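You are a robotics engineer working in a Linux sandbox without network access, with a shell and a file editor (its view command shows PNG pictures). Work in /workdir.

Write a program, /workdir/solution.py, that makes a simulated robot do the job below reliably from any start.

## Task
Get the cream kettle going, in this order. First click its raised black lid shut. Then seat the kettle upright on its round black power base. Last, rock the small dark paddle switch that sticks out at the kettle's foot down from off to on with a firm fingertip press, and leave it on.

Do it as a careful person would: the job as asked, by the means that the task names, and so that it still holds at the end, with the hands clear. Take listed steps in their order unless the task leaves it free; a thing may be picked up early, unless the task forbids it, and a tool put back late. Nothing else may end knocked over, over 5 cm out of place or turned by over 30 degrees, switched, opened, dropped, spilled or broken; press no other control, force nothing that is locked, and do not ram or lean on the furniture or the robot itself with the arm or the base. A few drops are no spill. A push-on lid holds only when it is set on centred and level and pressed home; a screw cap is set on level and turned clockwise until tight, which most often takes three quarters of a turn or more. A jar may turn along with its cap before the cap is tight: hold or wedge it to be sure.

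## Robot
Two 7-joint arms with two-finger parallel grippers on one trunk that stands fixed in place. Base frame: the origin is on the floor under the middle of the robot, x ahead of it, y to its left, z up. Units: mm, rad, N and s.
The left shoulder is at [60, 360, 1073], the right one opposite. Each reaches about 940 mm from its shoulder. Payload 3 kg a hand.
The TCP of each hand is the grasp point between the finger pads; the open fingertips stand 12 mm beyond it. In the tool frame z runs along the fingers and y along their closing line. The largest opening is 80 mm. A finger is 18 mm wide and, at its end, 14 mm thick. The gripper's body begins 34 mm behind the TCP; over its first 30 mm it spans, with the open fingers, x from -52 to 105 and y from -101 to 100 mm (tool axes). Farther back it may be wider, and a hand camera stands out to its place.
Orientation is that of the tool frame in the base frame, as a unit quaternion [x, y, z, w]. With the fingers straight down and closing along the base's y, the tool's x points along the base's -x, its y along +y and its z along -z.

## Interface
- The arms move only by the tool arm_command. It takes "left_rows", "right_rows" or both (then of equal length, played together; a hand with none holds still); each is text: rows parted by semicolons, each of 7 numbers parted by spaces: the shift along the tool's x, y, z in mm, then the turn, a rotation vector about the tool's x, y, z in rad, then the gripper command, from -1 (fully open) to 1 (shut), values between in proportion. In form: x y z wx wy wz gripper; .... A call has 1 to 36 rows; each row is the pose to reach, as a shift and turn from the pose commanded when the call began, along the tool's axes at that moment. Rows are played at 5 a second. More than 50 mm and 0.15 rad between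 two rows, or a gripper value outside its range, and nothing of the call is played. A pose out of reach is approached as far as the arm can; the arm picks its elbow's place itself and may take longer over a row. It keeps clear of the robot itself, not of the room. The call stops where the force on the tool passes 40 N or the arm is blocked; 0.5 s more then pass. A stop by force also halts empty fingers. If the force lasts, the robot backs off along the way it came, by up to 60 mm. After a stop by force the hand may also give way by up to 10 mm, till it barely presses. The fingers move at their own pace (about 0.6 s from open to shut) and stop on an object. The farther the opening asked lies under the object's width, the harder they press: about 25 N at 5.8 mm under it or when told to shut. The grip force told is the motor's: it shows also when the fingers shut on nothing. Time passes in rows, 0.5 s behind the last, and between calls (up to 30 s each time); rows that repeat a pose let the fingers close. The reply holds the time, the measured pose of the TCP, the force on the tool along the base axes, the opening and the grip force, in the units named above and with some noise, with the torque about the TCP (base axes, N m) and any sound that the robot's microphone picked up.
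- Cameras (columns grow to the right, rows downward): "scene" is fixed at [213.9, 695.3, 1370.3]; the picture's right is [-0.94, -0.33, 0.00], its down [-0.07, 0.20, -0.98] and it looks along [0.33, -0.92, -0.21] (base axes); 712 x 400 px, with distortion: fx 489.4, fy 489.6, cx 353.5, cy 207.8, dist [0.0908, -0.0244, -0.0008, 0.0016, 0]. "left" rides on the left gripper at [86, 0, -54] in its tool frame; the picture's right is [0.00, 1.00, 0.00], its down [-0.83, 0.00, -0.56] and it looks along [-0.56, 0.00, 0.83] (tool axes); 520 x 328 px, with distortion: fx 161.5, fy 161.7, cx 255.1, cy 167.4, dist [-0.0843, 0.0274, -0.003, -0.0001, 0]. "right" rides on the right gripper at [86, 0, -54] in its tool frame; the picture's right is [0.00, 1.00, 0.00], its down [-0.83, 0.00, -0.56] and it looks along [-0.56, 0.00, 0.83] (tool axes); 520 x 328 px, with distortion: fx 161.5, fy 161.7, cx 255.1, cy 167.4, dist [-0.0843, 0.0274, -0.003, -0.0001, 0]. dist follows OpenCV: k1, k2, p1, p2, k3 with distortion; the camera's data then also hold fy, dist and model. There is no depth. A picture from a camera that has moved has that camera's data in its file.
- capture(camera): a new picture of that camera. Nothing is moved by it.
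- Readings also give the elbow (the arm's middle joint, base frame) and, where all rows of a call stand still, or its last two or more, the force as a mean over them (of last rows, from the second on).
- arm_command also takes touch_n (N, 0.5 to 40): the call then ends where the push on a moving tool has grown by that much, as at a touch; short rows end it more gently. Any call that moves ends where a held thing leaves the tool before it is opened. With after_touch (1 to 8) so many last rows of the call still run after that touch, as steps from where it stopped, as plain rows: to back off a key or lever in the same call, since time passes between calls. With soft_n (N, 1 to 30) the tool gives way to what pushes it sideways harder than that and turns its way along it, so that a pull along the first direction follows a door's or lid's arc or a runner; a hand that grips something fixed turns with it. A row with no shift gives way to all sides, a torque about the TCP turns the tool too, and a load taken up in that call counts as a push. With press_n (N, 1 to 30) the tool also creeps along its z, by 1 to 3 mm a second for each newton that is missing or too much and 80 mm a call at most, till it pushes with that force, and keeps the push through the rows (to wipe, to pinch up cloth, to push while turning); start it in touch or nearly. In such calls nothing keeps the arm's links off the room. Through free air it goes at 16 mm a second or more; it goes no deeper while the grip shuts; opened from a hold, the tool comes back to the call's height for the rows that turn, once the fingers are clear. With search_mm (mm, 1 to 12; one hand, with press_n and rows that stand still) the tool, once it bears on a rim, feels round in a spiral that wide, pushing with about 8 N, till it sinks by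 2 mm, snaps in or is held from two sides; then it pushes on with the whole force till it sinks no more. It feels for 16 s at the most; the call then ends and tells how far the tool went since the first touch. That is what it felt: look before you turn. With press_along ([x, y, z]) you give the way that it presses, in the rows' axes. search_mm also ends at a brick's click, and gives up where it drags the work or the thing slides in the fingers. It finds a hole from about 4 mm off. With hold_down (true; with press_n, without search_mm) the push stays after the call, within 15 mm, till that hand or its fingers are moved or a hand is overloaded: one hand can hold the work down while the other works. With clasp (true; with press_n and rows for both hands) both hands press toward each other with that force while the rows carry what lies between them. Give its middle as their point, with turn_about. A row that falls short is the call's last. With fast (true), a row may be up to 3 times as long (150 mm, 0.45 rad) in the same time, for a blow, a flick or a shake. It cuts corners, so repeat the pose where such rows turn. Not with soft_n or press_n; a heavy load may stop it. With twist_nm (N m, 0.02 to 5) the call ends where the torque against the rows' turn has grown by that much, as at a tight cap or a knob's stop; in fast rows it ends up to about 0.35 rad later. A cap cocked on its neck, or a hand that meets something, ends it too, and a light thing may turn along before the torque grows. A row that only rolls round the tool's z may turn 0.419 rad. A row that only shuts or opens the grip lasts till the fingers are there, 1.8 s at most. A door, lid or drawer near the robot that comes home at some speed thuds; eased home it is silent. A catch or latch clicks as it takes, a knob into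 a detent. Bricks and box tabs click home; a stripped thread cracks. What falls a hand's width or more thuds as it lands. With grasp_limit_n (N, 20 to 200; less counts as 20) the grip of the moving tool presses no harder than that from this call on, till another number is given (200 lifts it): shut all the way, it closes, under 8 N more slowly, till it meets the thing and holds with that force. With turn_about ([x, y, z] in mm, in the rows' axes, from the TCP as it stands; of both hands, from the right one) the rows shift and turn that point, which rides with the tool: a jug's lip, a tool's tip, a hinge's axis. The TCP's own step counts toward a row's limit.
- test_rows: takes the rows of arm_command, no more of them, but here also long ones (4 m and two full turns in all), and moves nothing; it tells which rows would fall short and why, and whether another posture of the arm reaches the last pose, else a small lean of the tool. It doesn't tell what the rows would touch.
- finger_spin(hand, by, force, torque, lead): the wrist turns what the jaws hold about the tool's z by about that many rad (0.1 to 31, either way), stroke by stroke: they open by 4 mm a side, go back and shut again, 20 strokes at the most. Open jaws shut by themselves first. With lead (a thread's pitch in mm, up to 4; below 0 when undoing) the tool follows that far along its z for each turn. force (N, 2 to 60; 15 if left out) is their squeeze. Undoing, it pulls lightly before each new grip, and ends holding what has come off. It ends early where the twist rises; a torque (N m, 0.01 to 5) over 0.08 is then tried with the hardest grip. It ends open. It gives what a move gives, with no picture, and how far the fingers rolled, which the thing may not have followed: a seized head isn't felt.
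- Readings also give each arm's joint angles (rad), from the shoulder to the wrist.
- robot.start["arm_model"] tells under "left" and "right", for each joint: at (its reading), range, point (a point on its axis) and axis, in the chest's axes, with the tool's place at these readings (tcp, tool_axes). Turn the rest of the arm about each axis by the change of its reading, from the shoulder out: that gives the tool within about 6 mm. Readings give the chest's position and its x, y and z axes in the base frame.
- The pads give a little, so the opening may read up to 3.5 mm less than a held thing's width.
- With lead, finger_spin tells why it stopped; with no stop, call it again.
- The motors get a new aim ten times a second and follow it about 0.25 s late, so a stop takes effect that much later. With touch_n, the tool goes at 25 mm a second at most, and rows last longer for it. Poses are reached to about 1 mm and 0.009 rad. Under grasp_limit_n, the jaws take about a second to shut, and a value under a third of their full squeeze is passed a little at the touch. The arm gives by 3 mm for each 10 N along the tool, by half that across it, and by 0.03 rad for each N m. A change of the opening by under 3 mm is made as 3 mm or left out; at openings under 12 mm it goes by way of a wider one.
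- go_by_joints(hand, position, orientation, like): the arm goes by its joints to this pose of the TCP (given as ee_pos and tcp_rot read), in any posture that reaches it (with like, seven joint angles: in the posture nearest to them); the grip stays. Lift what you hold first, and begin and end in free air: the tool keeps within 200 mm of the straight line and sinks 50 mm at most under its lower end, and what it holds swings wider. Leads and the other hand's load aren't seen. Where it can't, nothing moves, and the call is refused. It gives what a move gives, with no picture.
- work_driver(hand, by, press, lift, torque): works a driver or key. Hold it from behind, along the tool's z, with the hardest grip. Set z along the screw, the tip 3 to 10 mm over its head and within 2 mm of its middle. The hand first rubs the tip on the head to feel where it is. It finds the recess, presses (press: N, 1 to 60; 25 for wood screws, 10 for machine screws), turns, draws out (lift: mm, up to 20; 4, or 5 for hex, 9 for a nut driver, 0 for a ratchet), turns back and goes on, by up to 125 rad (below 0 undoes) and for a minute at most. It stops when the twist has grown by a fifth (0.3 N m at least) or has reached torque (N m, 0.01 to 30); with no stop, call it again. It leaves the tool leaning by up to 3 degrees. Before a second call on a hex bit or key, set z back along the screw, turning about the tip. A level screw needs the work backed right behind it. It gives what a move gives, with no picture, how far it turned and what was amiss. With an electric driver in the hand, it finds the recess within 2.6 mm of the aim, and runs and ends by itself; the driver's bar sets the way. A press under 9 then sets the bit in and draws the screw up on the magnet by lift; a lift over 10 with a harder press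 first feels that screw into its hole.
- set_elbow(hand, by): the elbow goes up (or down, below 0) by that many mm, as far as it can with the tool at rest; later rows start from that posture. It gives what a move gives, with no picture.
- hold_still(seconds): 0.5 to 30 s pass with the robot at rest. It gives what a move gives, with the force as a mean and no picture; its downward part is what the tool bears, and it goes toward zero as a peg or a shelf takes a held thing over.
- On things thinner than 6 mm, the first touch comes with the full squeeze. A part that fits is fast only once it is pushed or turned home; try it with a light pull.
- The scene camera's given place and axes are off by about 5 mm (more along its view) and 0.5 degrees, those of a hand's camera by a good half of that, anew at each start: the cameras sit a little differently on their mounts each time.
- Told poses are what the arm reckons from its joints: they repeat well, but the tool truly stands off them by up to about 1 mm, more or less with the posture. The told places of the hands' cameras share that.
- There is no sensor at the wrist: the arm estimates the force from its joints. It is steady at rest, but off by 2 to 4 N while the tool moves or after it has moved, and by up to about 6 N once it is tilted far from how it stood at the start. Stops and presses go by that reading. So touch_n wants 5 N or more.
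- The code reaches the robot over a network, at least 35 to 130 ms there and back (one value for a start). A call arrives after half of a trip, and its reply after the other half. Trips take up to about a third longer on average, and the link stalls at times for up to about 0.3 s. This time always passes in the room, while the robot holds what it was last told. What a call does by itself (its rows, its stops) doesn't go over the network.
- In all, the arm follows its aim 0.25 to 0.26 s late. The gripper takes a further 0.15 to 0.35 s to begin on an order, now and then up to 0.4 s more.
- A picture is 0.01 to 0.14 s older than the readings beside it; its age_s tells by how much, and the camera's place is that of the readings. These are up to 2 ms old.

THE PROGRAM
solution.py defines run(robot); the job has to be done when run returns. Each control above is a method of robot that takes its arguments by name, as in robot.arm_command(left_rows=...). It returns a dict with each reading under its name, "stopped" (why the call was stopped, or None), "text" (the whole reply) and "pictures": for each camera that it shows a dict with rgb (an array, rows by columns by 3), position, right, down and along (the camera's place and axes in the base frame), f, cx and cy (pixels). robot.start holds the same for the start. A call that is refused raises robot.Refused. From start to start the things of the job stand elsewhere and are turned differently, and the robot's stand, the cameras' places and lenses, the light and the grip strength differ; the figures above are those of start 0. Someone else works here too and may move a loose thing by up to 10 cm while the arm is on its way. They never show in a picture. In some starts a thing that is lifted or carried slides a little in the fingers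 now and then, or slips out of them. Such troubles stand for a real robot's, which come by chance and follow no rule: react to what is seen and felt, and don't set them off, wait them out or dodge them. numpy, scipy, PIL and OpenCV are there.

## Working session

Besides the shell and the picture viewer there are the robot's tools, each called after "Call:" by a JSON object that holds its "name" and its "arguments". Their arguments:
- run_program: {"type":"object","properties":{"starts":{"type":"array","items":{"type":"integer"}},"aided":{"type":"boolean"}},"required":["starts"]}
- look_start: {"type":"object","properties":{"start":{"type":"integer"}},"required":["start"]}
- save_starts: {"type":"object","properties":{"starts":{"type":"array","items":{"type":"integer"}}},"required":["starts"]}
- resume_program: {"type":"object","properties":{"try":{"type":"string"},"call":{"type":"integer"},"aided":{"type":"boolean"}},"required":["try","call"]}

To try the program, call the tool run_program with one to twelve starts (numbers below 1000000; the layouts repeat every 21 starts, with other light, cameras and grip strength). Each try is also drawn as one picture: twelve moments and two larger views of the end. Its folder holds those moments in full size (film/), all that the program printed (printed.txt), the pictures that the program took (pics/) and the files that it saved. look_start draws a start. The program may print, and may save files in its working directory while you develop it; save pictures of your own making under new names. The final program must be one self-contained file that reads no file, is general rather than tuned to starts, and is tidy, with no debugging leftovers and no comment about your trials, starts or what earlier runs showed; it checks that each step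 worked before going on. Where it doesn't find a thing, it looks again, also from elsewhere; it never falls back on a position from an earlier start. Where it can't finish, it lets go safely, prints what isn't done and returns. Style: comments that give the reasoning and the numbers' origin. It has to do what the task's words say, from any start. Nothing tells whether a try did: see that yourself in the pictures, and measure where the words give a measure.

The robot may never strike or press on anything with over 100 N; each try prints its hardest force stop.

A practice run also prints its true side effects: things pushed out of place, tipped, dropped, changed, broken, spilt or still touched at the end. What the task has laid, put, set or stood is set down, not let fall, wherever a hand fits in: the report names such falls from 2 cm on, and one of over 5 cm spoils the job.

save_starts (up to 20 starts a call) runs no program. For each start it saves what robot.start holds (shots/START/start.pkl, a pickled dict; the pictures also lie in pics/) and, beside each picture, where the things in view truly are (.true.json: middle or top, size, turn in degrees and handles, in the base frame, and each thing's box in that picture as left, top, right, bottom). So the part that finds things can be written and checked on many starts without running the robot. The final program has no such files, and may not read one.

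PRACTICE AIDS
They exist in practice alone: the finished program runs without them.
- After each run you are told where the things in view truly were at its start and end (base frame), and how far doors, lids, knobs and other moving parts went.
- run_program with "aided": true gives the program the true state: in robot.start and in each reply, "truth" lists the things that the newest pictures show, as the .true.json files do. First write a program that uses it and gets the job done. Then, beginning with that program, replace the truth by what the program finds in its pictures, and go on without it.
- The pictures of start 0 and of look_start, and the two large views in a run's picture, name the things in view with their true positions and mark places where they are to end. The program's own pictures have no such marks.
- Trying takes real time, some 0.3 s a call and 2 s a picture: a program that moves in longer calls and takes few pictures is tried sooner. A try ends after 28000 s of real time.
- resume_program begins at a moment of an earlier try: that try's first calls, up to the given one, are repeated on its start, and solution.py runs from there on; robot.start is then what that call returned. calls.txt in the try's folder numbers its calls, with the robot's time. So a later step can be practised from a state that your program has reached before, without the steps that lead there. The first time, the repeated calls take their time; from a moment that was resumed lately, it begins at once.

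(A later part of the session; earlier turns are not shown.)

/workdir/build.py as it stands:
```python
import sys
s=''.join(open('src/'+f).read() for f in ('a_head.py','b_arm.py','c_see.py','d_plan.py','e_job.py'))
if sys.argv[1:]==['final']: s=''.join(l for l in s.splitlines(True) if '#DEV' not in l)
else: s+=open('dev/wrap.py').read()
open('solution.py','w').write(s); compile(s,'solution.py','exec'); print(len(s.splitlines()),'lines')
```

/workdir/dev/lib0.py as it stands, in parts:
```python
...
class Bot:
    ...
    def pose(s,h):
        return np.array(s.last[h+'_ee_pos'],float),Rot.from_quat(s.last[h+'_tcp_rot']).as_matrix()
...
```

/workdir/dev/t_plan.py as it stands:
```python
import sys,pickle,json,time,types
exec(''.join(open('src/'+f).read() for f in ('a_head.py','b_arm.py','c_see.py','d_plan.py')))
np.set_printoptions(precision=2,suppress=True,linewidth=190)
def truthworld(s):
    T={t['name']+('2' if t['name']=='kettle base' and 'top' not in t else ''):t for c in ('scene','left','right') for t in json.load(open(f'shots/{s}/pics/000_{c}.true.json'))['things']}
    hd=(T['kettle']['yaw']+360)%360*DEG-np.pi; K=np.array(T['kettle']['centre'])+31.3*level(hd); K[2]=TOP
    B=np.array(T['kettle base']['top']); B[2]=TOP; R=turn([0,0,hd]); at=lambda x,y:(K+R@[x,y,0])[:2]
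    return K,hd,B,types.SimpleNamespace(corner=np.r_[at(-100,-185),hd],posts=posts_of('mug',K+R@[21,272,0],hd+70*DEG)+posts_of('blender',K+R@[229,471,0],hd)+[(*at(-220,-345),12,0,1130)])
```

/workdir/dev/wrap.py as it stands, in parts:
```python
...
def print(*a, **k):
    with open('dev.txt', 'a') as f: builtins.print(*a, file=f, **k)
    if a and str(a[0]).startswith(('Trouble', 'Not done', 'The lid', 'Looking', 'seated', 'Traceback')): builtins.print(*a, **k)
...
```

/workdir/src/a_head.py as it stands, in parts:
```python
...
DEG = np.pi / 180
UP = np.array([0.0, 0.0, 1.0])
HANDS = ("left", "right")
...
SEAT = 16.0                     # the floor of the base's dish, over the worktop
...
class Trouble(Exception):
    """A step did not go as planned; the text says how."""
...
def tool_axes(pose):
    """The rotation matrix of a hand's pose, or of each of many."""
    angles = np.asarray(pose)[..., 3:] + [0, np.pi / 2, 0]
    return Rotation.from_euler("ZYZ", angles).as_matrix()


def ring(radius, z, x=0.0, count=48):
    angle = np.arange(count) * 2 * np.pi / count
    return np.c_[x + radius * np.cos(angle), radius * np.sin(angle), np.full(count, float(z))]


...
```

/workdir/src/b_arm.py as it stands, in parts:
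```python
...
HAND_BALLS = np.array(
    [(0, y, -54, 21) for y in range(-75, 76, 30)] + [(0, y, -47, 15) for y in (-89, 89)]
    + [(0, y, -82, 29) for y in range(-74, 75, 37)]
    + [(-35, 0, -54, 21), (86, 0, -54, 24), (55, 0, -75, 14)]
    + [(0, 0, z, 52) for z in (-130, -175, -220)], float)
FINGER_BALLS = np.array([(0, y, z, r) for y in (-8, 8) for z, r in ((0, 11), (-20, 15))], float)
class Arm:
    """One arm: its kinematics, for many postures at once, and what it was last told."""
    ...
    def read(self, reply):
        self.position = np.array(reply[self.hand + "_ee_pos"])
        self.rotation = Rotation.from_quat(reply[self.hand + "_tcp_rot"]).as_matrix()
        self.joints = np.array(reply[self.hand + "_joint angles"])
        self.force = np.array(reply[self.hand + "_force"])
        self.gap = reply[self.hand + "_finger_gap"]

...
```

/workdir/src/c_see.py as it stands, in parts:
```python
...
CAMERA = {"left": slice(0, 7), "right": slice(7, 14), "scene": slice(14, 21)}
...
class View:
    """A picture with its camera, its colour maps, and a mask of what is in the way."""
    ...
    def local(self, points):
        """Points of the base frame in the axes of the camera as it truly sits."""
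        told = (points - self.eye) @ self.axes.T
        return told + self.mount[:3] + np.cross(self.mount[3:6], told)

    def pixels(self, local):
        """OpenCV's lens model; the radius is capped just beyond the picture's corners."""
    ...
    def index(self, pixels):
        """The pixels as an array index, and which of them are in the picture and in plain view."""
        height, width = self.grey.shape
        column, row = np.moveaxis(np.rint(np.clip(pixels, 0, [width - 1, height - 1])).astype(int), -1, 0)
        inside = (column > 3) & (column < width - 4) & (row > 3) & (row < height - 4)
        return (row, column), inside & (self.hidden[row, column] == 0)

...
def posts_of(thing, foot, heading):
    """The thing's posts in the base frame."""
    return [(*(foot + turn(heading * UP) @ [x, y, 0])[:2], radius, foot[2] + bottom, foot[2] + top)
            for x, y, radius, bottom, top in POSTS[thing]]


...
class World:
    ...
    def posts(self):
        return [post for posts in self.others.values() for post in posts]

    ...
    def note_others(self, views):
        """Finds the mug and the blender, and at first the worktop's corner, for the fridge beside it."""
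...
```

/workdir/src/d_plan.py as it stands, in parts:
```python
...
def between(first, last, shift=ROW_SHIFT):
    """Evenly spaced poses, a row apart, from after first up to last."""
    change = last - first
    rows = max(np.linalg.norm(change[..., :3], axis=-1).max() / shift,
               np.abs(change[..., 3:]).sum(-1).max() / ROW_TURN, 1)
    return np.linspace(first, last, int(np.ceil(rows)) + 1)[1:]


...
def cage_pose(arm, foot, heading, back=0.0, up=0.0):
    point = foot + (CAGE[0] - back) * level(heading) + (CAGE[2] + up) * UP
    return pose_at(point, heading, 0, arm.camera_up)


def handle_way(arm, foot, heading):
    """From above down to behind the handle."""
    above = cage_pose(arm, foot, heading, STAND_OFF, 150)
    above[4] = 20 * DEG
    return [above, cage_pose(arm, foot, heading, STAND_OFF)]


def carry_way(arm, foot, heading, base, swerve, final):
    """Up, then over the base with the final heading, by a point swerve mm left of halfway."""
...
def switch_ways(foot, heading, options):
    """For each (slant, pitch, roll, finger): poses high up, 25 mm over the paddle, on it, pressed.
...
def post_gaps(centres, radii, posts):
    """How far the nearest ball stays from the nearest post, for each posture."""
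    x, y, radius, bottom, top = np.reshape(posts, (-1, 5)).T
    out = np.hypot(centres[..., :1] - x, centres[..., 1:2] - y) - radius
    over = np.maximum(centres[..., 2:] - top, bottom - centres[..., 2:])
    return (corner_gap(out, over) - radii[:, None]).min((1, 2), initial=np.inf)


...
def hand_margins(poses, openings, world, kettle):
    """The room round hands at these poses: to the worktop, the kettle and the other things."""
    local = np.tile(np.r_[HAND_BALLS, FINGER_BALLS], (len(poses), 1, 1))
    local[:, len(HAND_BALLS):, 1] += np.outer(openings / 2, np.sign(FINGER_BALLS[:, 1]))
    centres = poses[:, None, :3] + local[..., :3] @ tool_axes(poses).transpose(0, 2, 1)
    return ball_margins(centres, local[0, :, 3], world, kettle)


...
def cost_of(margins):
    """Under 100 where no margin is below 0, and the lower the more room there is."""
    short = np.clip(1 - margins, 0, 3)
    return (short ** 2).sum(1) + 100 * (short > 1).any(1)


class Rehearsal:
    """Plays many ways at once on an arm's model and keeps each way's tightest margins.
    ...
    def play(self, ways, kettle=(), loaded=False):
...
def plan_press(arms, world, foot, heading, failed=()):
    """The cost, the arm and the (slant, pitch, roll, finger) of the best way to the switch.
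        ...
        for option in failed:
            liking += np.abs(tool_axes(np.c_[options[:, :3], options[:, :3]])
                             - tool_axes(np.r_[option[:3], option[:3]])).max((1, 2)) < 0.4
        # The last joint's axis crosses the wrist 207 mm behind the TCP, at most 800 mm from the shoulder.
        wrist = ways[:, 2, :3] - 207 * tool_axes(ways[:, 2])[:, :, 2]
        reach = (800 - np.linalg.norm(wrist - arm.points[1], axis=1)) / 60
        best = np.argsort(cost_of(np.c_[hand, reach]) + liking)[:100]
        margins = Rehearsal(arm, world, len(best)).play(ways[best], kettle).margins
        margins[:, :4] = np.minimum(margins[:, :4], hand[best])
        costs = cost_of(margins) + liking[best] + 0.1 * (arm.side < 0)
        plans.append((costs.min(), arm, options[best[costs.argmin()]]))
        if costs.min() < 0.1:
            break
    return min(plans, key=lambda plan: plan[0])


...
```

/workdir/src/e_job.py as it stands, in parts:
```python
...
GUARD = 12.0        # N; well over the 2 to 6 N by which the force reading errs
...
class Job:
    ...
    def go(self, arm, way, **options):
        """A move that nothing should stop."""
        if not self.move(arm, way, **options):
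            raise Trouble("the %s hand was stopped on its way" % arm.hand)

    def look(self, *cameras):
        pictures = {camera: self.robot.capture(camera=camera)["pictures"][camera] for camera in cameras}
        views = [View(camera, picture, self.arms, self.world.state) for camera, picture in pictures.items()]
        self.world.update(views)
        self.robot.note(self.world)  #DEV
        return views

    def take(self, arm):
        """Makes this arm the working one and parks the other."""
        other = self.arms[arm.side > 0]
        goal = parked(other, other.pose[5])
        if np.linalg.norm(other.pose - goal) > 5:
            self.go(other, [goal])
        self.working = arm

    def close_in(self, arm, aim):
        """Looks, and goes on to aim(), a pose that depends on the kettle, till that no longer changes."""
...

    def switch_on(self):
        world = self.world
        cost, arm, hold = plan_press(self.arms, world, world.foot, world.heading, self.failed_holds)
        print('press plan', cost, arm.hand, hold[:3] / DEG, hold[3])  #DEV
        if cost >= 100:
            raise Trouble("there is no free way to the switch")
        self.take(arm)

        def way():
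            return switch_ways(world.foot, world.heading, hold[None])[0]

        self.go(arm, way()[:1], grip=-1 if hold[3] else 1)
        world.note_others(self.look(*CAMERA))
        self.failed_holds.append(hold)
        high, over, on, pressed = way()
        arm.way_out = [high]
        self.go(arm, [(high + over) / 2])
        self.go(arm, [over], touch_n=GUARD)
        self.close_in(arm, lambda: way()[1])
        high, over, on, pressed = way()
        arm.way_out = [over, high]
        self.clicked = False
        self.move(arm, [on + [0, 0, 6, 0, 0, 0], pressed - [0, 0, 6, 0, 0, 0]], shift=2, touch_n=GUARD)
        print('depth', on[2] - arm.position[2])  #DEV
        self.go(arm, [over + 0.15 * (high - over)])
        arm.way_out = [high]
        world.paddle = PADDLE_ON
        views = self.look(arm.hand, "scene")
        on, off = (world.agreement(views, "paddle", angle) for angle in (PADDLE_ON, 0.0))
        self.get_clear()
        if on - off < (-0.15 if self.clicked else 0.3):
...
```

View /tmp/m.png

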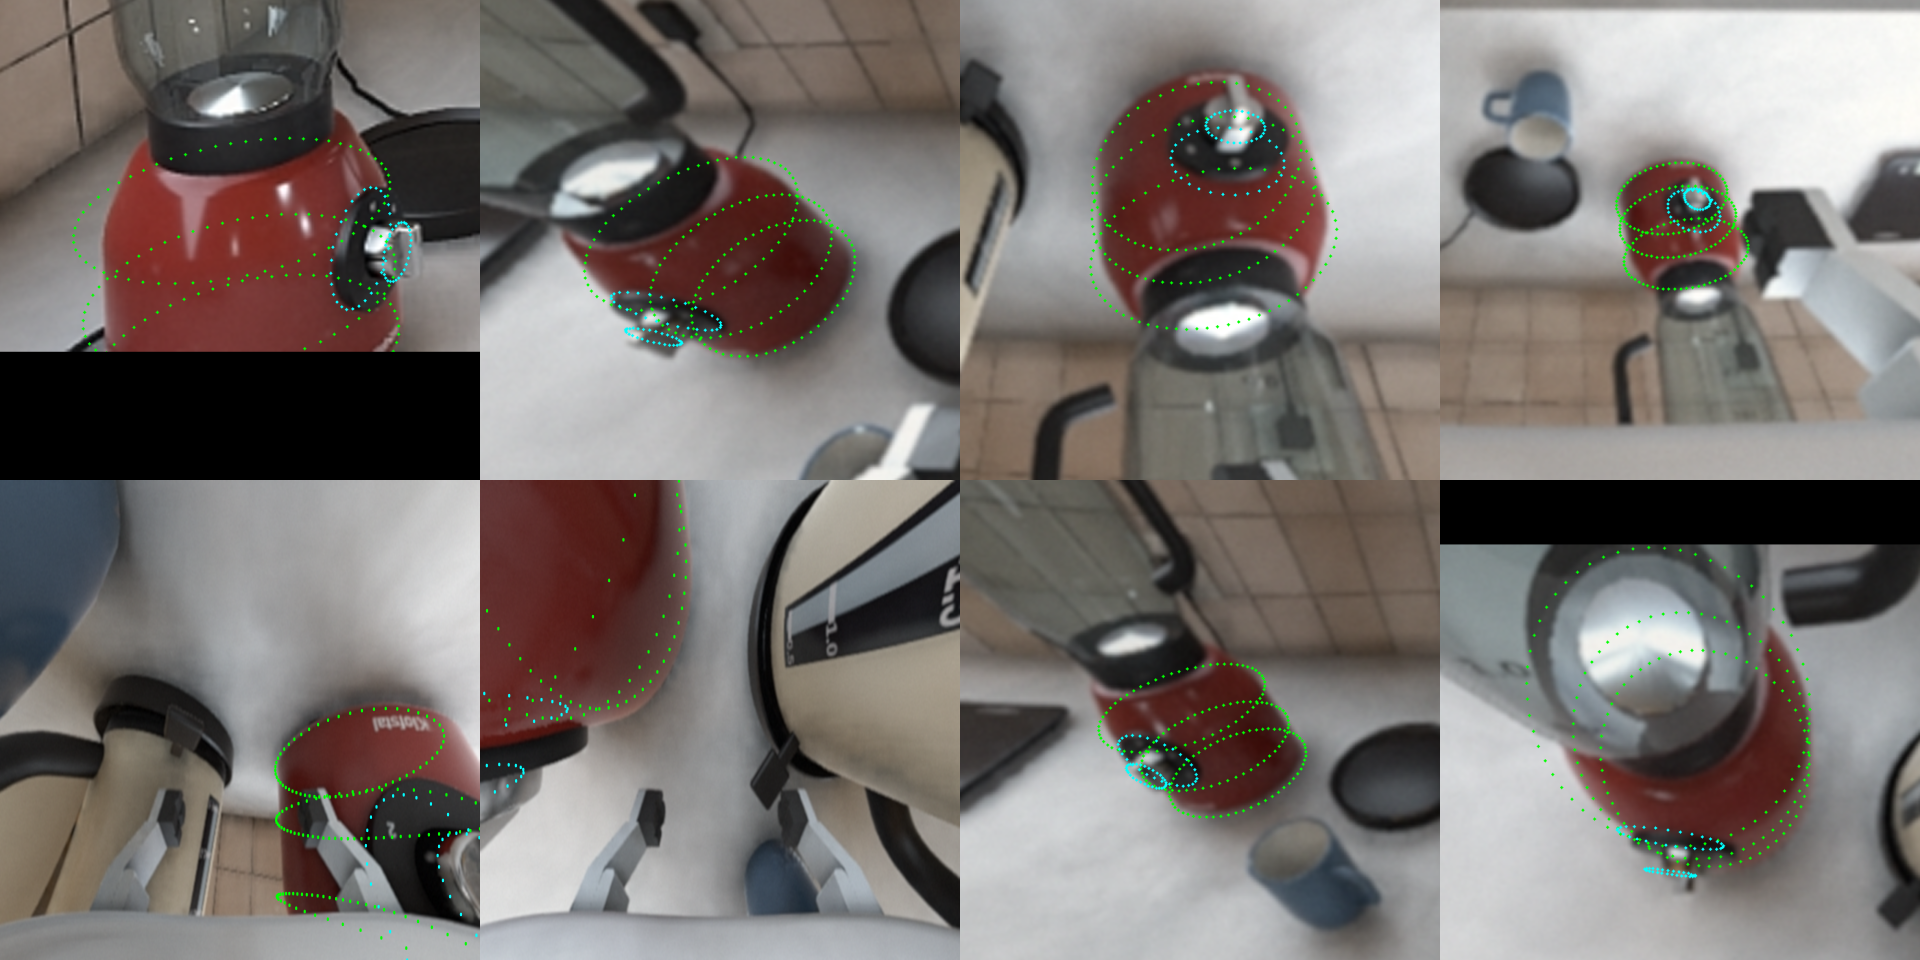

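```bash
cd /workdir && cat > dev/t_blend2.py <<'E'
import sys,glob,json
exec(''.join(open('src/'+f).read() for f in ('a_head.py','b_arm.py','c_see.py')))
from PIL import Image
from scipy.optimize import minimize
def load(f):
    p=json.load(open(f[:-4]+'.json')); p['rgb']=np.array(Image.open(f).convert('RGB')); return View(f.split('_')[-1][:-4],p,[],np.zeros(29))
P='runs/010_start3/pics/'
N=('022_scene','020_left','067_left','001_left','002_right','025_left','085_left','028_left','046_left','091_left','073_left','061_left')
V=[load(P+n+'.png') for n in N]
Z=[2,30,60,90,120,145]
def sil(v,pts):
    l=v.local(pts); m=np.zeros(v.grey.shape,np.uint8); l=l[l[:,2]>15]
    if len(l)>3: cv2.fillConvexPoly(m,cv2.convexHull((16*np.clip(v.pixels(l),-1500,1500)).astype(np.int32)),255,cv2.LINE_AA,4)
    return m/255.
def cost(x):
    C=np.r_[x[:2],920]; c=0
    for v in V:
        m=sil(v,np.concatenate([ring(r,z) for r,z in zip(x[2:],Z)])+C); red=v.colours['red']
        c+=((m*(1-red)*v.white).sum()+((1-m)*red*v.near).sum())/v.near.sum()**.5
    return c
for v in V:
    v.near=sil(v,np.r_[ring(115,-20),ring(115,170)]+[905,401,920])+1e-9; 
    f=v.picture['rgb'].mean(2); v.white=np.maximum(v.colours['white'],v.colours['cream'])*(1-sil(v,np.r_[ring(55,0),ring(55,300)]+[905,401,920]))*(1-sil(v,np.r_[ring(25,-80),ring(25,-115)][:,::-1]+[905,401,1005]))
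r=minimize(cost,[905,401,80,84,84,80,68,52],method='Powell',options=dict(xtol=.05,ftol=1e-4)); print(r.x.round(1),r.fun)
E
OMP_NUM_THREADS=1 python3 dev/t_blend2.py
```

```text
[906.3 405.4  70.7  72.5  76.8  77.   68.   58.1] 29.50778343097018
```

```bash
cd /workdir && sed -i 's/\[229,471,0\]/[220,470,0]/; s/hd+70\*DEG/hd+75*DEG/' dev/t_plan.py && cat > dev/t_plan3.py <<'E'
import sys
A=sys.argv[1:]; exec(open('dev/t_plan.py').read())
for s in map(int,A):
    st=pickle.load(open(f'shots/{s}/start.pkl','rb')); arms=[Arm(st,h) for h in HANDS]; K,hd,B,w=truthworld(s); t0=time.time()
    finals=hd+np.arange(0,106,15)*DEG; seat=B+SEAT*UP
    print('layout',s,'K',K[:2],'B',B[:2])
    for f in finals:
        c,arm,hold=plan_press(arms,w,seat,f); way=switch_ways(seat,f,hold[None])[0]
        poses=np.r_[between(way[0],way[1],10),between(way[1],way[3],5)]; g=[]
        local=np.r_[HAND_BALLS,FINGER_BALLS].copy(); local[len(HAND_BALLS):,1]+=40*abs(hold[3])*np.sign(FINGER_BALLS[:,1])
        cen=poses[:,None,:3]+local[:,:3]@tool_axes(poses).transpose(0,2,1)
        gaps=[post_gaps(cen,local[:,3],p).min() for p in (w.posts[:2],w.posts[2:5],w.posts[5:6],posts_of('kettle',seat,f))]
        cc=[]
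        for a in arms:
            opts=[0,-50,-100,-150]; r=Rehearsal(a,w,len(opts)); r.play(handle_way(a,K,hd)+[cage_pose(a,K,hd)])
            r.play([carry_way(a,K,hd,B,o,f) for o in opts],loaded=True); r.play([cage_pose(a,seat,f)]+handle_way(a,seat,f)[::-1])
            i=cost_of(r.margins).argmin(); cc.append('%s %.2f %s'%(a.hand,cost_of(r.margins)[i],r.margins[i].round(1)))
        print('  turn %3.0f press %.2f'%((f-hd)/DEG,c),arm.hand,hold[:3]/DEG,hold[3],'mug/blender/dial/kettle',np.round(gaps),'|',*cc)
E
export OMP_NUM_THREADS=1; (python3 dev/t_plan3.py 3 18 > /tmp/a.txt & python3 dev/t_plan3.py 12 13 > /tmp/b.txt; wait); cat /tmp/a.txt /tmp/b.txt | sed 's/  */ /g'
```

```text
layout 3 K [680.3 -70. ] B [884. 167.]
 turn 0 press 1.30 left [30. 80. 60.] 1.0 mug/blender/dial/kettle [ 6. 22. 1. 12.] | left 0.70 [1. 1. 0.2 1. 0.8 1. 0.8] right 0.61 [1. 1. 0.2 1. 1. 1. 0.9]
 turn 15 press 0.97 left [-30. 35. -60.] 1.0 mug/blender/dial/kettle [ 7. 4. 4. 26.] | left 0.29 [1. 1. 0.5 1. 1. 1. 1. ] right 0.30 [1. 1. 0.5 1. 1. 1. 0.9]
 turn 30 press 0.87 left [30. 72.5 0. ] -1.0 mug/blender/dial/kettle [ 8. 30. 7. 21.] | left 0.14 [1. 1. 0.6 1. 1. 1. 1. ] right 110.15 [ 1. 1. 0.6 0.9 0. 1. -9.6]
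 turn 45 press 1.30 left [-30. 72.5 -30. ] -1.0 mug/blender/dial/kettle [ 1. 14. 15. 11.] | left 0.42 [1. 1. 0.4 1. 1. 1. 1. ] right 120.40 [ -0.4 1. -1. -1.1 0. 0.6 -39.4]
 turn 60 press 1.97 left [ 60. 20. 105.] -1.0 mug/blender/dial/kettle [ 11. 135. 183. 5.] | left 119.76 [ -1.4 1. -0.1 1. 0. -0.7 -24.7] right 120.03 [ -0.7 1. -0.4 -0.7 0. -0.5 -68.6]
 turn 75 press 0.58 left [ 0. 80. 15.] 1.0 mug/blender/dial/kettle [ 16. 154. 181. 19.] | left 124.00 [ -17.4 1. 0.5 -0.3 0. -0.7 -349.1] right 127.00 [ -6.6 1. -1. -0.9 0. 0.7 -103.9]
 turn 90 press 0.19 left [-15. 72.5 15. ] 1.0 mug/blender/dial/kettle [ 36. 175. 209. 22.] | left 122.09 [ -21.5 1. 0.7 1. 0. -0.7 -350.9] right 123.61 [ 0.3 1. -0.1 -3.3 0. -0.7 -118.3]
 turn 105 press 0.05 left [-15. 42.5 225. ] 0.0 mug/blender/dial/kettle [ 47. 165. 209. 17.] | left 122.91 [ -21.9 1. 0. 1. 0. -0.7 -314.1] right 124.89 [ -11.4 1. -0.1 -0.3 0. -0.7 -273.1]
layout 18 K [630.3 -70. ] B [887. 140.]
 turn 0 press 1.58 left [60. 35. 45.] 0.0 mug/blender/dial/kettle [ 4. 0. 42. 13.] | left 0.42 [1. 1. 0.4 1. 1. 1. 0.8] right 0.39 [1. 1. 0.4 1. 1. 1. 0.9]
 turn 15 press 0.65 left [75. 35. 60.] -1.0 mug/blender/dial/kettle [19. 21. 75. 14.] | left 0.05 [1. 1. 0.8 1. 1. 1. 1. ] right 0.06 [1. 1. 0.8 1. 1. 1. 0.9]
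 turn 30 press 0.48 left [ 0. 50. 135.] 0.0 mug/blender/dial/kettle [17. 19. 59. 16.] | left 0.00 [1. 1. 1. 1. 1. 1. 1.] right 110.00 [ 1. 1. 1. 1. 0. 1. -13.]
 turn 45 press 0.68 left [-30. 50. 105.] 0.0 mug/blender/dial/kettle [14. 18. 87. 16.] | left 0.00 [1. 1. 1. 1. 1. 1. 1.] right 123.07 [ -0.4 1. -0.9 -1.7 0. 0.8 -51.5]
 turn 60 press 0.30 left [15. 65. 15.] 1.0 mug/blender/dial/kettle [ 29. 134. 178. 18.] | left 112.03 [ 0.5 1. 1. 1. 0.4 -0.6 -64.9] right 124.37 [ 0.1 1. -0.8 -1.7 0. -0.7 -84.4]
 turn 75 press 0.11 left [ 0. 65. 15.] 1.0 mug/blender/dial/kettle [ 56. 155. 208. 22.] | left 121.99 [ -26.2 1. 1. 1. 0. -0.7 -372.4] right 110.95 [ 0.1 1. 1. 0.7 0. 1. -88.6]
 turn 90 press 0.02 left [ 15. 35. 150.] 0.0 mug/blender/dial/kettle [ 51. 172. 242. 21.] | left 122.00 [ -27.6 1. 1. 1. 0. -0.7 -351.1] right 119.30 [ -0.2 1. -1. 0.1 0. -0.7 -91. ]
 turn 105 press 0.01 left [-15. 35. 180.] 0.0 mug/blender/dial/kettle [ 48. 202. 243. 21.] | left 122.46 [ -14.8 1. 0.4 0.7 0. -0.7 -350.1] right 126.40 [ -5.7 1. -0.4 -0.6 0. -0.7 -251.4]
layout 12 K [630.3 -70. ] B [898. 185.]
 turn 0 press 102.24 left [30. 65. 30.] 1.0 mug/blender/dial/kettle [ 3. -21. 4. 17.] | left 0.83 [1. 1. 0.2 1. 0.6 1. 0.7] right 0.64 [1. 1. 0.2 1. 1. 0.8 0.9]
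 turn 15 press 1.44 left [60. 42.5 60. ] 0.0 mug/blender/dial/kettle [ 9. 1. 29. 12.] | left 0.28 [1. 1. 0.5 1. 1. 1. 1. ] right 0.28 [1. 1. 0.5 1. 1. 1. 0.9]
 turn 30 press 0.79 left [ 0. 80. 15.] 1.0 mug/blender/dial/kettle [ 9. 11. 83. 19.] | left 0.25 [1. 1. 0.5 1. 1. 1. 1. ] right 110.25 [ 1. 1. 0.5 1. 0. 1. -8.1]
 turn 45 press 0.61 left [45. 42.5 60. ] -1.0 mug/blender/dial/kettle [19. 24. 82. 15.] | left 0.25 [1. 1. 0.5 1. 1. 1. 1. ] right 124.24 [ -0.3 1. -1. -1.8 0. 0.1 -58.1]
 turn 60 press 0.64 left [-15. 57.5 -30. ] 1.0 mug/blender/dial/kettle [ 22. 92. 120. 11.] | left 115.48 [ -0.5 1. 0.5 1. 0. -0.7 -23.5] right 111.43 [ -0. 1. 0.5 0.7 0. 1. -76.9]
 turn 75 press 0.12 left [15. 65. 15.] 1.0 mug/blender/dial/kettle [ 47. 125. 168. 18.] | left 122.25 [ -5.8 1. 0.5 1. 0. -0.7 -248.8] right 111.49 [ 0.2 1. 0.5 1. 0. 0.2 -79.2]
 turn 90 press 0.07 left [15. 50. 30.] 0.0 mug/blender/dial/kettle [ 40. 128. 165. 23.] | left 122.25 [ -20.9 1. 0.5 1. 0. -0.7 -277.6] right 122.26 [ -4.7 1. 0.5 0.9 0. -0.7 -360.5]
 turn 105 press 0.01 left [-15. 57.5 15. ] 0.0 mug/blender/dial/kettle [ 56. 125. 177. 19.] | left 122.25 [ -19.1 1. 0.5 1. 0. -0.7 -386.7] right 129.98 [ -3.8 1. -1. -1. 0. -0.7 -357.9]
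layout 13 K [680.3 -20. ] B [881. 80.]
 turn 0 press 0.33 left [30. 57.5 30. ] -1.0 mug/blender/dial/kettle [ 27. 33. 106. 18.] | left 0.01 [1. 1. 1. 1. 1. 1. 0.9] right 0.00 [1. 1. 1. 1. 1. 1. 1.]
 turn 15 press 0.47 left [ 0. 57.5 15. ] -1.0 mug/blender/dial/kettle [ 23. 38. 119. 14.] | left 0.00 [1. 1. 1. 1. 1. 1. 1.] right 0.03 [1. 1. 1. 1. 1. 1. 0.8]
 turn 30 press 0.60 left [15. 65. 15.] 1.0 mug/blender/dial/kettle [ 15. 179. 226. 18.] | left 0.00 [1. 1. 1. 1. 1. 1. 1.] right 110.03 [ 1. 1. 1. 0.8 0. 1. -20.4]
 turn 45 press 0.11 left [ 0. 65. 15.] 1.0 mug/blender/dial/kettle [ 45. 208. 255. 22.] | left 101.92 [ 1. 1. 1. 1. 1. 0.1 -0.1] right 114.26 [ 1. 1. 0.9 -1.1 0. 1. -89.9]
 turn 60 press 0.02 left [ 0. 42.5 225. ] 0.0 mug/blender/dial/kettle [ 54. 207. 260. 19.] | left 121.99 [ -4.2 1. 1. 1. 0. -0.7 -284.3] right 115.61 [ -0.3 1. 1. -1. 0. 1. -78.7]
 turn 75 press 0.01 left [ 0. 35. 165.] 0.0 mug/blender/dial/kettle [ 51. 271. 309. 23.] | left 121.99 [ -11.7 1. 1. 1. 0. -0.7 -299.5] right 115.10 [ -0. 1. 1. -1. 0. 1. -82.]
 turn 90 press 0.00 left [ 0. 35. 180.] 0.0 mug/blender/dial/kettle [ 88. 305. 342. 21.] | left 122.76 [ -14. 1. 0.1 1. 0. -0.7 -273. ] right 123.67 [ 0.9 1. -0.6 -1.8 0. -0.7 -85.7]
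 turn 105 press 0.01 left [-15. 35. 180.] 0.0 mug/blender/dial/kettle [114. 322. 361. 21.] | left 122.39 [ -24.8 1. 0.4 0.9 0. -0.7 -341.7] right 132.19 [ -23. 1. -0.1 -3.4 0. -0.7 -392.1]
```

```bash
cd /workdir && python3 - <<'E'
p='src/e_job.py'; s=open(p).read()
old=s[s.index("    def switch_on(self):"):s.index("        self.close_in(arm, lambda: way()[1])")]
new='''    def switch_on(self):
        world, hold = self.world, None

        def way():
            return switch_ways(world.foot, world.heading, hold[None])[0]

        # The look down from over the switch shows best what stands beside it, and may change the plan.
        for _ in range(3):
            world.note_others(self.look(*CAMERA))
            cost, arm, best = plan_press(self.arms, world, world.foot, world.heading, self.failed_holds)
            print('press plan', cost, arm.hand, best[:3] / DEG, best[3])  #DEV
            if cost >= 100:
                raise Trouble("there is no free way to the switch")
            if arm is self.working and np.array_equal(best, hold):
                break
            hold = best
            self.take(arm)
            self.go(arm, way()[:1], grip=-1 if hold[3] else 1)
        self.failed_holds.append(hold)
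        high, over, on, pressed = way()
        arm.way_out = [high]
        self.go(arm, [over], touch_n=GUARD)
'''
s=s.replace(old,new)
open(p,'w').write(s)
p='src/d_plan.py'; s=open(p).read()
s=s.replace('''        margins[:, :4] = np.minimum(margins[:, :4], hand[best])
        costs = cost_of(margins) + liking[best] + 0.1 * (arm.side < 0)
''','''        for poses in np.r_[between(ways[best, 0], ways[best, 1], 20), between(ways[best, 1], ways[best, 3], 20)]:
            margins[:, :4] = np.minimum(margins[:, :4], hand_margins(poses, 80 * np.abs(finger[best]), world, kettle))
        swing = np.abs(ways[best, 0, 3:] - arm.pose[3:]).sum(1)
        costs = cost_of(margins) + liking[best] + 0.05 * np.minimum(swing, 1) + 0.1 * (arm.side < 0)
''').replace("if costs.min() < 0.1:","if costs.min() < 0.15:")
open(p,'w').write(s)
E
python3 build.py
```

```text
1203 lines
```

Call:
{"name": "run_program", "arguments": {"starts": [24,12,18], "aided": true}}

```text
start 24: the program ran to its end; ended at 134 s after 70 calls; force stops 0; side effects: none; picture: runs/011_start24/film.png
truly, at the start (base frame, mm): kettle lid middle [627.0, -71.0, 1176.0], turned to 81.8 degrees (shut 0.0, open 82.0); kettle middle [649.0, -70.0, 1018.0], turned -180.0 degrees; kettle base top [884.0, 167.0, 937.0], turned 41.0 degrees; kettle switch middle [625.0, 27.0, 942.0], turned to 0.0 degrees (shut 0.0, open 14.0)
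truly, at the end (base frame, mm): kettle lid middle [883.0, 165.0, 1135.0], turned to -0.0 degrees (shut 0.0, open 82.0); kettle middle [857.0, 155.0, 1034.0], turned -157.0 degrees; kettle switch middle [798.0, 234.0, 949.0], turned to 14.0 degrees (shut 0.0, open 14.0); blender lid middle [900.0, 400.0, 1282.0], turned -90.0 degrees; blender jug middle [900.0, 375.0, 1173.0], turned -90.0 degrees; blender speed dial middle [807.0, 400.0, 1005.0], turned to 0.0 degrees (shut 0.0, open 120.0); tea mug middle [696.0, 183.0, 964.0], turned -105.0 degrees; blender middle [900.0, 400.0, 995.0], turned -90.0 degrees; kettle base middle [884.0, 167.0, 931.0], turned -119.0 degrees
truly, parts that move: kettle lid turns from 0 (shut) to 82 (open) degrees: 81.8 at the start, -0 to 81.8 on the way, -0 at the end; kettle switch turns from 0 (shut) to 14 (open) degrees: 0 at the start, 0 to 14 on the way, 14 at the end; candle drawer slides from 0 (shut) to 457 (open) mm: 0 at the start, 0 to 0 on the way, 0 at the end; blender speed dial turns from 0 (shut) to 120 (open) degrees: 0 at the start, 0 to 0 on the way, 0 at the end
seated? [ 1.3  0.1 -0.1] 0.764083416222
The lid is shut, the kettle is on its base and the switch is on.

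start 12: the program ran to its end; ended at 127 s after 74 calls; force stops 0; side effects: none; picture: runs/011_start12/film.png
truly, at the start (base frame, mm): kettle lid middle [577.0, -70.0, 1176.0], turned to 81.8 degrees (shut 0.0, open 82.0); kettle middle [599.0, -70.0, 1018.0], turned -180.0 degrees; kettle base top [898.0, 185.0, 937.0], turned 78.0 degrees; kettle switch middle [575.0, 27.0, 942.0], turned to 0.0 degrees (shut 0.0, open 14.0); tea mug middle [645.0, 184.0, 964.0], turned -105.0 degrees
truly, at the end (base frame, mm): kettle lid middle [897.0, 183.0, 1135.0], turned to -0.0 degrees (shut 0.0, open 82.0); kettle middle [874.0, 167.0, 1034.0], turned -142.0 degrees; kettle switch middle [797.0, 228.0, 949.0], turned to 14.0 degrees (shut 0.0, open 14.0); blender lid middle [850.0, 400.0, 1282.0], turned -90.0 degrees; blender jug middle [850.0, 375.0, 1173.0], turned -90.0 degrees; tea mug middle [645.0, 184.0, 964.0], turned -105.0 degrees; blender speed dial middle [757.0, 400.0, 1005.0], turned to 0.0 degrees (shut 0.0, open 120.0); blender middle [850.0, 400.0, 995.0], turned -90.0 degrees; kettle base middle [898.0, 185.0, 931.0], turned -82.0 degrees; fridge door middle [491.0, -669.0, 1262.0], turned to 0.0 degrees (shut 0.0, open 112.0); kitchen window right handle middle [1148.0, 177.0, 1425.0], turned to 0.0 degrees (shut 0.0, open 90.0)
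truly, parts that move: kettle lid turns from 0 (shut) to 82 (open) degrees: 81.8 at the start, -0 to 81.8 on the way, -0 at the end; kettle switch turns from 0 (shut) to 14 (open) degrees: 0 at the start, 0 to 14 on the way, 14 at the end; fridge door turns from 0 (shut) to 112 (open) degrees: 0 at the start, 0 to 0 on the way, 0 at the end; candle drawer slides from 0 (shut) to 457 (open) mm: 0 at the start, 0 to 0 on the way, 0 at the end; blender speed dial turns from 0 (shut) to 120 (open) degrees: 0 at the start, 0 to 0 on the way, 0 at the end; kitchen window right handle turns from 0 (shut) to 90 (open) degrees: 0 at the start, 0 to 0 on the way, 0 at the end; blender drive turns from 0 (shut) to 180 (open) degrees: -0 at the start, -0 to -0 on the way, -0 at the end
seated? [ 1.1  0.7 -0.1] 0.5766060123058263
The lid is shut, the kettle is on its base and the switch is on.

start 18: the program ran to its end; ended at 126 s after 71 calls; force stops 0; side effects: none; picture: runs/011_start18/film.png
truly, at the start (base frame, mm): kettle lid middle [577.0, -71.0, 1176.0], turned to 81.8 degrees (shut 0.0, open 82.0); kettle middle [599.0, -70.0, 1018.0], turned -180.0 degrees; kettle base top [887.0, 140.0, 937.0], turned 29.0 degrees; kettle switch middle [575.0, 27.0, 942.0], turned to 0.0 degrees (shut 0.0, open 14.0)
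truly, at the end (base frame, mm): kettle lid middle [886.0, 139.0, 1135.0], turned to -0.0 degrees (shut 0.0, open 82.0); kettle middle [862.0, 125.0, 1034.0], turned -150.0 degrees; kettle switch middle [794.0, 196.0, 949.0], turned to 14.0 degrees (shut 0.0, open 14.0); blender lid middle [850.0, 400.0, 1282.0], turned -90.0 degrees; blender jug middle [850.0, 375.0, 1173.0], turned -90.0 degrees; blender speed dial middle [757.0, 400.0, 1005.0], turned to 0.0 degrees (shut 0.0, open 120.0); tea mug middle [646.0, 183.0, 964.0], turned -105.0 degrees; blender middle [850.0, 400.0, 995.0], turned -90.0 degrees; kettle base middle [887.0, 140.0, 931.0], turned -131.0 degrees; fridge door middle [491.0, -669.0, 1262.0], turned to 0.0 degrees (shut 0.0, open 112.0)
truly, parts that move: kettle lid turns from 0 (shut) to 82 (open) degrees: 81.8 at the start, -0 to 81.8 on the way, -0 at the end; kettle switch turns from 0 (shut) to 14 (open) degrees: 0 at the start, 0 to 14 on the way, 14 at the end; fridge door turns from 0 (shut) to 112 (open) degrees: 0 at the start, 0 to 0 on the way, 0 at the end; candle drawer slides from 0 (shut) to 457 (open) mm: 0 at the start, 0 to 0 on the way, 0 at the end; blender speed dial turns from 0 (shut) to 120 (open) degrees: 0 at the start, 0 to 0 on the way, 0 at the end
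seated? [ 1.6  0.8 -0.1] 0.6782459849429079
Trouble: the base can't be seen.
The lid is shut, the kettle is on its base and the switch is on.
```

```bash
cd /workdir && ls -la runs/011_start18 | head -12; for s in 24 12 18; do echo == $s; grep -v "^  move\|^      est" runs/011_start$s/dev.txt | sed 's/np.float64//g; s/np.int64//g' | cut -c1-150; done; tail -32 runs/011_start18/dev.txt | cut -c1-170
```

```text
total 1536
drwxr-xr-x  4 agent agent    4096 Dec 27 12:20 .
drwxr-xr-x 24 agent agent    4096 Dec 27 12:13 ..
-rw-r--r--  1 agent agent    1400 Jan  1  1970 calls.txt
-rw-r--r--  1 agent agent    9161 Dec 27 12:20 dev.txt
drwxr-xr-x  2 agent agent    4096 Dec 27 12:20 film
-rw-r--r--  1 agent agent 1469834 Jan  1  1970 film.png
drwxr-xr-x  2 agent agent    4096 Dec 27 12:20 pics
-rw-r--r--  1 agent agent     142 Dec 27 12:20 printed.txt
-rw-r--r--  1 agent agent   62009 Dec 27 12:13 solution.py
== 24
      see ['left', 'right', 'scene'] {'kettle': (0.87), 'base': (0.77)} ((0), (27), 0) ['kettle', 'base']
      other mug [698. 198.] 2.0 74 3
      other blender [898. 404.] 1.71 0 3
      corner [ 567.8 -242.4    0. ]
      see ['left', 'scene'] {'kettle': (0.83), 'base': (1.0)} ((234), (70), 0) []
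      see ['left', 'scene'] {'kettle': (0.82), 'base': (0.99)} ((206), (76), 0) []
      see ['left', 'right', 'scene'] {'kettle': (0.87), 'base': (1.0)} ((128), (80), 0) []
      other mug [700. 198.] 1.44 62 6
      other blender [898. 406.] 1.46 -1 6
      agree lid 82 0 3
      agree lid 0 7 11
carry plan 0.9543869970001273 left -100.0 22.49849203089702
      see ['left', 'scene'] {'kettle': (0.88), 'base': (1.0)} ((167), (74), 0) []
      see ['left', 'scene'] {'kettle': (0.84), 'base': (0.99)} ((279), (75), 0) []
      see ['left', 'scene'] {'kettle': (0.64), 'base': (1.0)} ((268), (74), 0) []
      see ['left', 'scene'] {'kettle': (0.75), 'base': (1.0)} ((225), (70), 0) []
      see ['left', 'scene'] {'kettle': (0.74), 'base': (0.95)} ((231), (81), 0) []
      see ['left', 'scene'] {'kettle': (0.66), 'base': None} ((194), (13), 0) []
      see ['left', 'scene'] {'kettle': (0.65), 'base': None} ((191), (16), 0) []
      see ['left', 'scene'] {'kettle': (0.78), 'base': (0.95)} ((250), (58), 0) []
seated? [ 1.3  0.1 -0.1] 0.764083416222
      see ['left', 'right', 'scene'] {'kettle': (0.91), 'base': (0.86)} ((164), (43), 0) []
      other mug [700. 200.] 1.77 72 9
      other blender [900. 401.] 1.54 -1 9
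press plan 0.824669907951335 left [ 45.  65. 180.] 1.0
      see ['left', 'right', 'scene'] {'kettle': (0.91), 'base': (1.0)} ((202), (41), 0) []
      other mug [700. 198.] 1.89 -91 12
      other blender [900. 401.] 1.66 0 12
press plan 0.9026362311261282 left [ 30.  65. 165.] 1.0
      see ['left', 'right', 'scene'] {'kettle': (0.93), 'base': (0.96)} ((192), (45), 0) []
      other mug [700. 200.] 2.04 91 12
      other blender [906. 405.] 1.68 0 12
press plan 0.6455322936056231 left [ 30.  65. 165.] 1.0
      see ['left', 'scene'] {'kettle': (0.88), 'base': (0.79)} ((237), (86), 0) []
depth 10.15904403680645
      see ['left', 'scene'] {'kettle': (0.92), 'base': (0.89)} ((241), (80), 0) []
      agree paddle 14 34 34
      agree paddle 0 4 37
The lid is shut, the kettle is on its base and the switch is on.
cpu 51.290013259999995
== 12
      see ['left', 'right', 'scene'] {'kettle': (0.94), 'base': (0.77)} ((0), (30), 0) ['kettle', 'base']
      other mug [646. 196.] 1.94 76 3
      other blender [852. 400.] 1.6 4 3
      corner [ 518.9 -248.3    0. ]
      see ['left', 'scene'] {'kettle': (0.87), 'base': (0.99)} ((275), (77), 0) []
      see ['left', 'scene'] {'kettle': (0.84), 'base': (0.99)} ((254), (91), 0) []
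      see ['left', 'right', 'scene'] {'kettle': (0.94), 'base': (1.0)} ((158), (96), 0) []
      other mug [648. 198.] 1.46 76 6
      other blender [852. 398.] 1.65 -6 6
      agree lid 82 0 12
      agree lid 0 17 18
carry plan 0.968196291823765 left -50.0 37.47595555170795
      see ['left', 'scene'] {'kettle': (0.94), 'base': (0.99)} ((196), (78), 0) []
      see ['left', 'scene'] {'kettle': (0.87), 'base': (1.0)} ((314), (78), 0) []
      see ['left', 'scene'] {'kettle': (0.71), 'base': (1.0)} ((295), (74), 0) []
      see ['left', 'scene'] {'kettle': (0.77), 'base': (1.0)} ((257), (71), 0) []
      see ['left', 'scene'] {'kettle': (0.77), 'base': (1.0)} ((267), (62), 0) []
      see ['left', 'scene'] {'kettle': (0.67), 'base': (1.0)} ((211), (25), 0) []
      see ['left', 'scene'] {'kettle': (0.67), 'base': None} ((212), (23), 0) []
      see ['left', 'scene'] {'kettle': (0.68), 'base': None} ((211), (24), 0) []
      see ['left', 'scene'] {'kettle': (0.67), 'base': None} ((207), (24), 0) []
      see ['left', 'scene'] {'kettle': (0.66), 'base': None} ((209), (24), 0) []
      see ['left', 'scene'] {'kettle': (0.78), 'base': (0.92)} ((258), (66), 0) []
seated? [ 1.1  0.7 -0.1] 0.5766060123058263
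      see ['left', 'right', 'scene'] {'kettle': (0.9), 'base': (0.88)} ((187), (48), 0) []
      other mug [648. 198.] 1.48 76 9
      other blender [852. 398.] 1.22 -6 9
press plan 0.6584824619411231 left [60. 35. 60.] -1.0
      see ['left', 'right', 'scene'] {'kettle': (0.86), 'base': (0.96)} ((267), (70), 0) []
      other mug [650. 200.] 1.46 75 12
      other blender [850. 400.] 1.74 4 12
press plan 0.6086914917788238 left [60. 35. 60.] -1.0
      see ['left', 'scene'] {'kettle': (0.91), 'base': (0.84)} ((87), (98), 0) []
depth 11.65516527824468
      see ['left', 'scene'] {'kettle': (0.9), 'base': (0.87)} ((127), (78), 0) []
      agree paddle 14 35 38
      agree paddle 0 12 30
The lid is shut, the kettle is on its base and the switch is on.
cpu 45.663145548
== 18
      see ['left', 'right', 'scene'] {'kettle': (0.88), 'base': (0.71)} ((0), (26), 0) ['kettle', 'base']
      other mug [654. 194.] 1.92 40 3
      other blender [850. 402.] 1.61 0 3
      corner [ 525.8 -243.7    0. ]
      see ['left', 'scene'] {'kettle': (0.89), 'base': (1.0)} ((254), (70), 0) []
      see ['left', 'scene'] {'kettle': (0.84), 'base': (0.97)} ((237), (89), 0) []
      see ['left', 'right', 'scene'] {'kettle': (0.92), 'base': (0.99)} ((154), (96), 0) []
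      other mug [654. 198.] 1.42 74 6
      other blender [850. 402.] 1.61 4 6
      agree lid 82 0 20
      agree lid 0 17 22
carry plan 0.6209529738965414 left -50.0 29.898151125797817
      see ['left', 'scene'] {'kettle': (0.9), 'base': (1.0)} ((190), (74), 0) []
      see ['left', 'scene'] {'kettle': (0.87), 'base': (1.0)} ((317), (68), 0) []
      see ['left', 'scene'] {'kettle': (0.66), 'base': (1.0)} ((302), (65), 0) []
      see ['left', 'scene'] {'kettle': (0.77), 'base': (1.0)} ((257), (62), 0) []
      see ['left', 'scene'] {'kettle': (0.8), 'base': (1.0)} ((256), (61), 0) []
      see ['left', 'scene'] {'kettle': (0.7), 'base': None} ((209), (21), 0) []
      see ['left', 'scene'] {'kettle': (0.7), 'base': None} ((208), (23), 0) []
      see ['left', 'scene'] {'kettle': (0.7), 'base': None} ((206), (23), 0) []
      see ['left', 'scene'] {'kettle': (0.77), 'base': (0.92)} ((268), (64), 0) []
seated? [ 1.6  0.8 -0.1] 0.6782459849429079
      see ['left', 'right', 'scene'] {'kettle': (0.89), 'base': (0.81)} ((195), (47), 0) []
      other mug [650. 198.] 1.45 76 9
      other blender [850. 402.] 1.27 -1 9
press plan 0.5117288383626935 left [  0.  50. 135.] 0.0
      see ['left', 'right', 'scene'] {'kettle': (0.91), 'base': (1.0)} ((211), (50), 0) []
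      other mug [650. 198.] 2.01 76 12
      other blender [852. 402.] 1.74 0 12
press plan 0.42404416919850835 left [  0.  50. 135.] 0.0
      see ['left', 'scene'] {'kettle': (0.88), 'base': (0.67)} ((257), (87), 0) []
depth 11.745859781285844
      see ['left', 'scene'] {'kettle': (0.85), 'base': (0.48)} ((278), (79), 0) ['base']
Trouble: the base can't be seen.
      see ['left', 'right', 'scene'] {'kettle': (0.92), 'base': (0.98)} ((213), (48), 0) ['base']
      other mug [648. 200.] 2.03 -93 12
      other blender [852. 402.] 1.74 -4 12
The lid is shut, the kettle is on its base and the switch is on.
cpu 50.446130241999995
  move left 86.9 [ 800.1   89.6 1083.3] [ 29.9   0.  180. ] miss 7.9 0.006 F [1.9 1.7 0.4] gap 79.8 None []
  move left 88.5 [ 720.5   46.1 1067.9] [ 29.9   0.  180. ] miss 8.5 0.006 F [1.4 1.8 1.2] gap 79.8 None []
      see ['left', 'scene'] {'kettle': np.float64(0.77), 'base': np.float64(0.92)} (np.int64(268), np.int64(64), 0) []
      est foot [888.2 141.1 935.9] hd 30.0 tilt [-0.4  0.5] base [886.7 140.3] | ERR K [0.  1.2 0.3] yaw -0.0 (tilt 0) B [-0.3  0.3] sw 0.0 lid -0.0
seated? [ 1.6  0.8 -0.1] 0.6782459849429079
  move left 90.9 [ 718.3   44.5 1226.8] [ 29.9  20.  180. ] miss 1.1 0.002 F [0.9 2.8 0.2] gap 79.8 None []
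      see ['left', 'right', 'scene'] {'kettle': np.float64(0.89), 'base': np.float64(0.81)} (np.int64(195), np.int64(47), 0) []
      est foot [888.3 140.9 935.9] hd 29.9 tilt [-0.4  0.5] base [886.7 140.4] | ERR K [0.1 1.  0.2] yaw -0.1 (tilt 0) B [-0.3  0.4] sw 0.0 lid -0.0
      other mug [650. 198.] 1.45 76 9
      other blender [850. 402.] 1.27 -1 9
press plan 0.5117288383626935 left [  0.  50. 135.] 0.0
  move left 101.2 [ 729.8  228.1 1250.7] [-30.1  50.  135. ] miss 1.0 0.005 F [ 2.2  0.3 -0.2] gap 0.0 None []
      see ['left', 'right', 'scene'] {'kettle': np.float64(0.91), 'base': np.float64(1.0)} (np.int64(211), np.int64(50), 0) []
      est foot [888.3 141.  935.8] hd 30.0 tilt [-0.3  0.5] base [886.7 140.2] | ERR K [0.1 1.  0.1] yaw -0.0 (tilt 0) B [-0.3  0.2] sw 0.0 lid -0.0
      other mug [650. 198.] 2.01 76 12
      other blender [852. 402.] 1.74 0 12
press plan 0.42404416919850835 left [  0.  50. 135.] 0.0
  move left 116.3 [ 789.8  192.5 1005.1] [-30.  50. 135.] miss 1.5 0.004 F [ 2.2  1.2 -0.4] gap 0.0 None []
      see ['left', 'scene'] {'kettle': np.float64(0.88), 'base': np.float64(0.67)} (np.int64(257), np.int64(87), 0) []
      est foot [888.3 141.3 936. ] hd 29.9 tilt [-0.4  0.4] base [886.9 140.1] | ERR K [-0.1  1.3  0.3] yaw -0.1 (tilt 0) B [-0.1  0.1] sw 0.0 lid -0.0
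  move left 121.9 [790.8 193.1 967.9] [-30.1  50.  135. ] miss 4.3 0.009 F [2.3 1.2 6.2] gap 0.0 None ['heard: click']
depth 11.745859781285844
  move left 122.9 [ 782.6  199.  1037.3] [-30.1  50.  135. ] miss 4.2 0.004 F [ 3.   1.6 -1.1] gap 0.0 None []
      see ['left', 'scene'] {'kettle': np.float64(0.85), 'base': np.float64(0.48)} (np.int64(278), np.int64(79), 0) ['base']
Trouble: the base can't be seen.
  move left 126.1 [ 730.2  229.7 1250.6] [-30.1  50.  135. ] miss 1.3 0.011 F [ 2.   0.2 -1.6] gap 0.0 None []
      see ['left', 'right', 'scene'] {'kettle': np.float64(0.92), 'base': np.float64(0.98)} (np.int64(213), np.int64(48), 0) ['base']
      est foot [888.3 141.2 936. ] hd 29.9 tilt [-0.4  0.4] base [887.  140.4] | ERR K [-0.2  1.4  0.3] yaw -0.1 (tilt 0) B [-0.   0.4] sw 14.0 lid -0.0
      other mug [648. 200.] 2.03 -93 12
      other blender [852. 402.] 1.74 -4 12
The lid is shut, the kettle is on its base and the switch is on.
cpu 50.446130241999995
```

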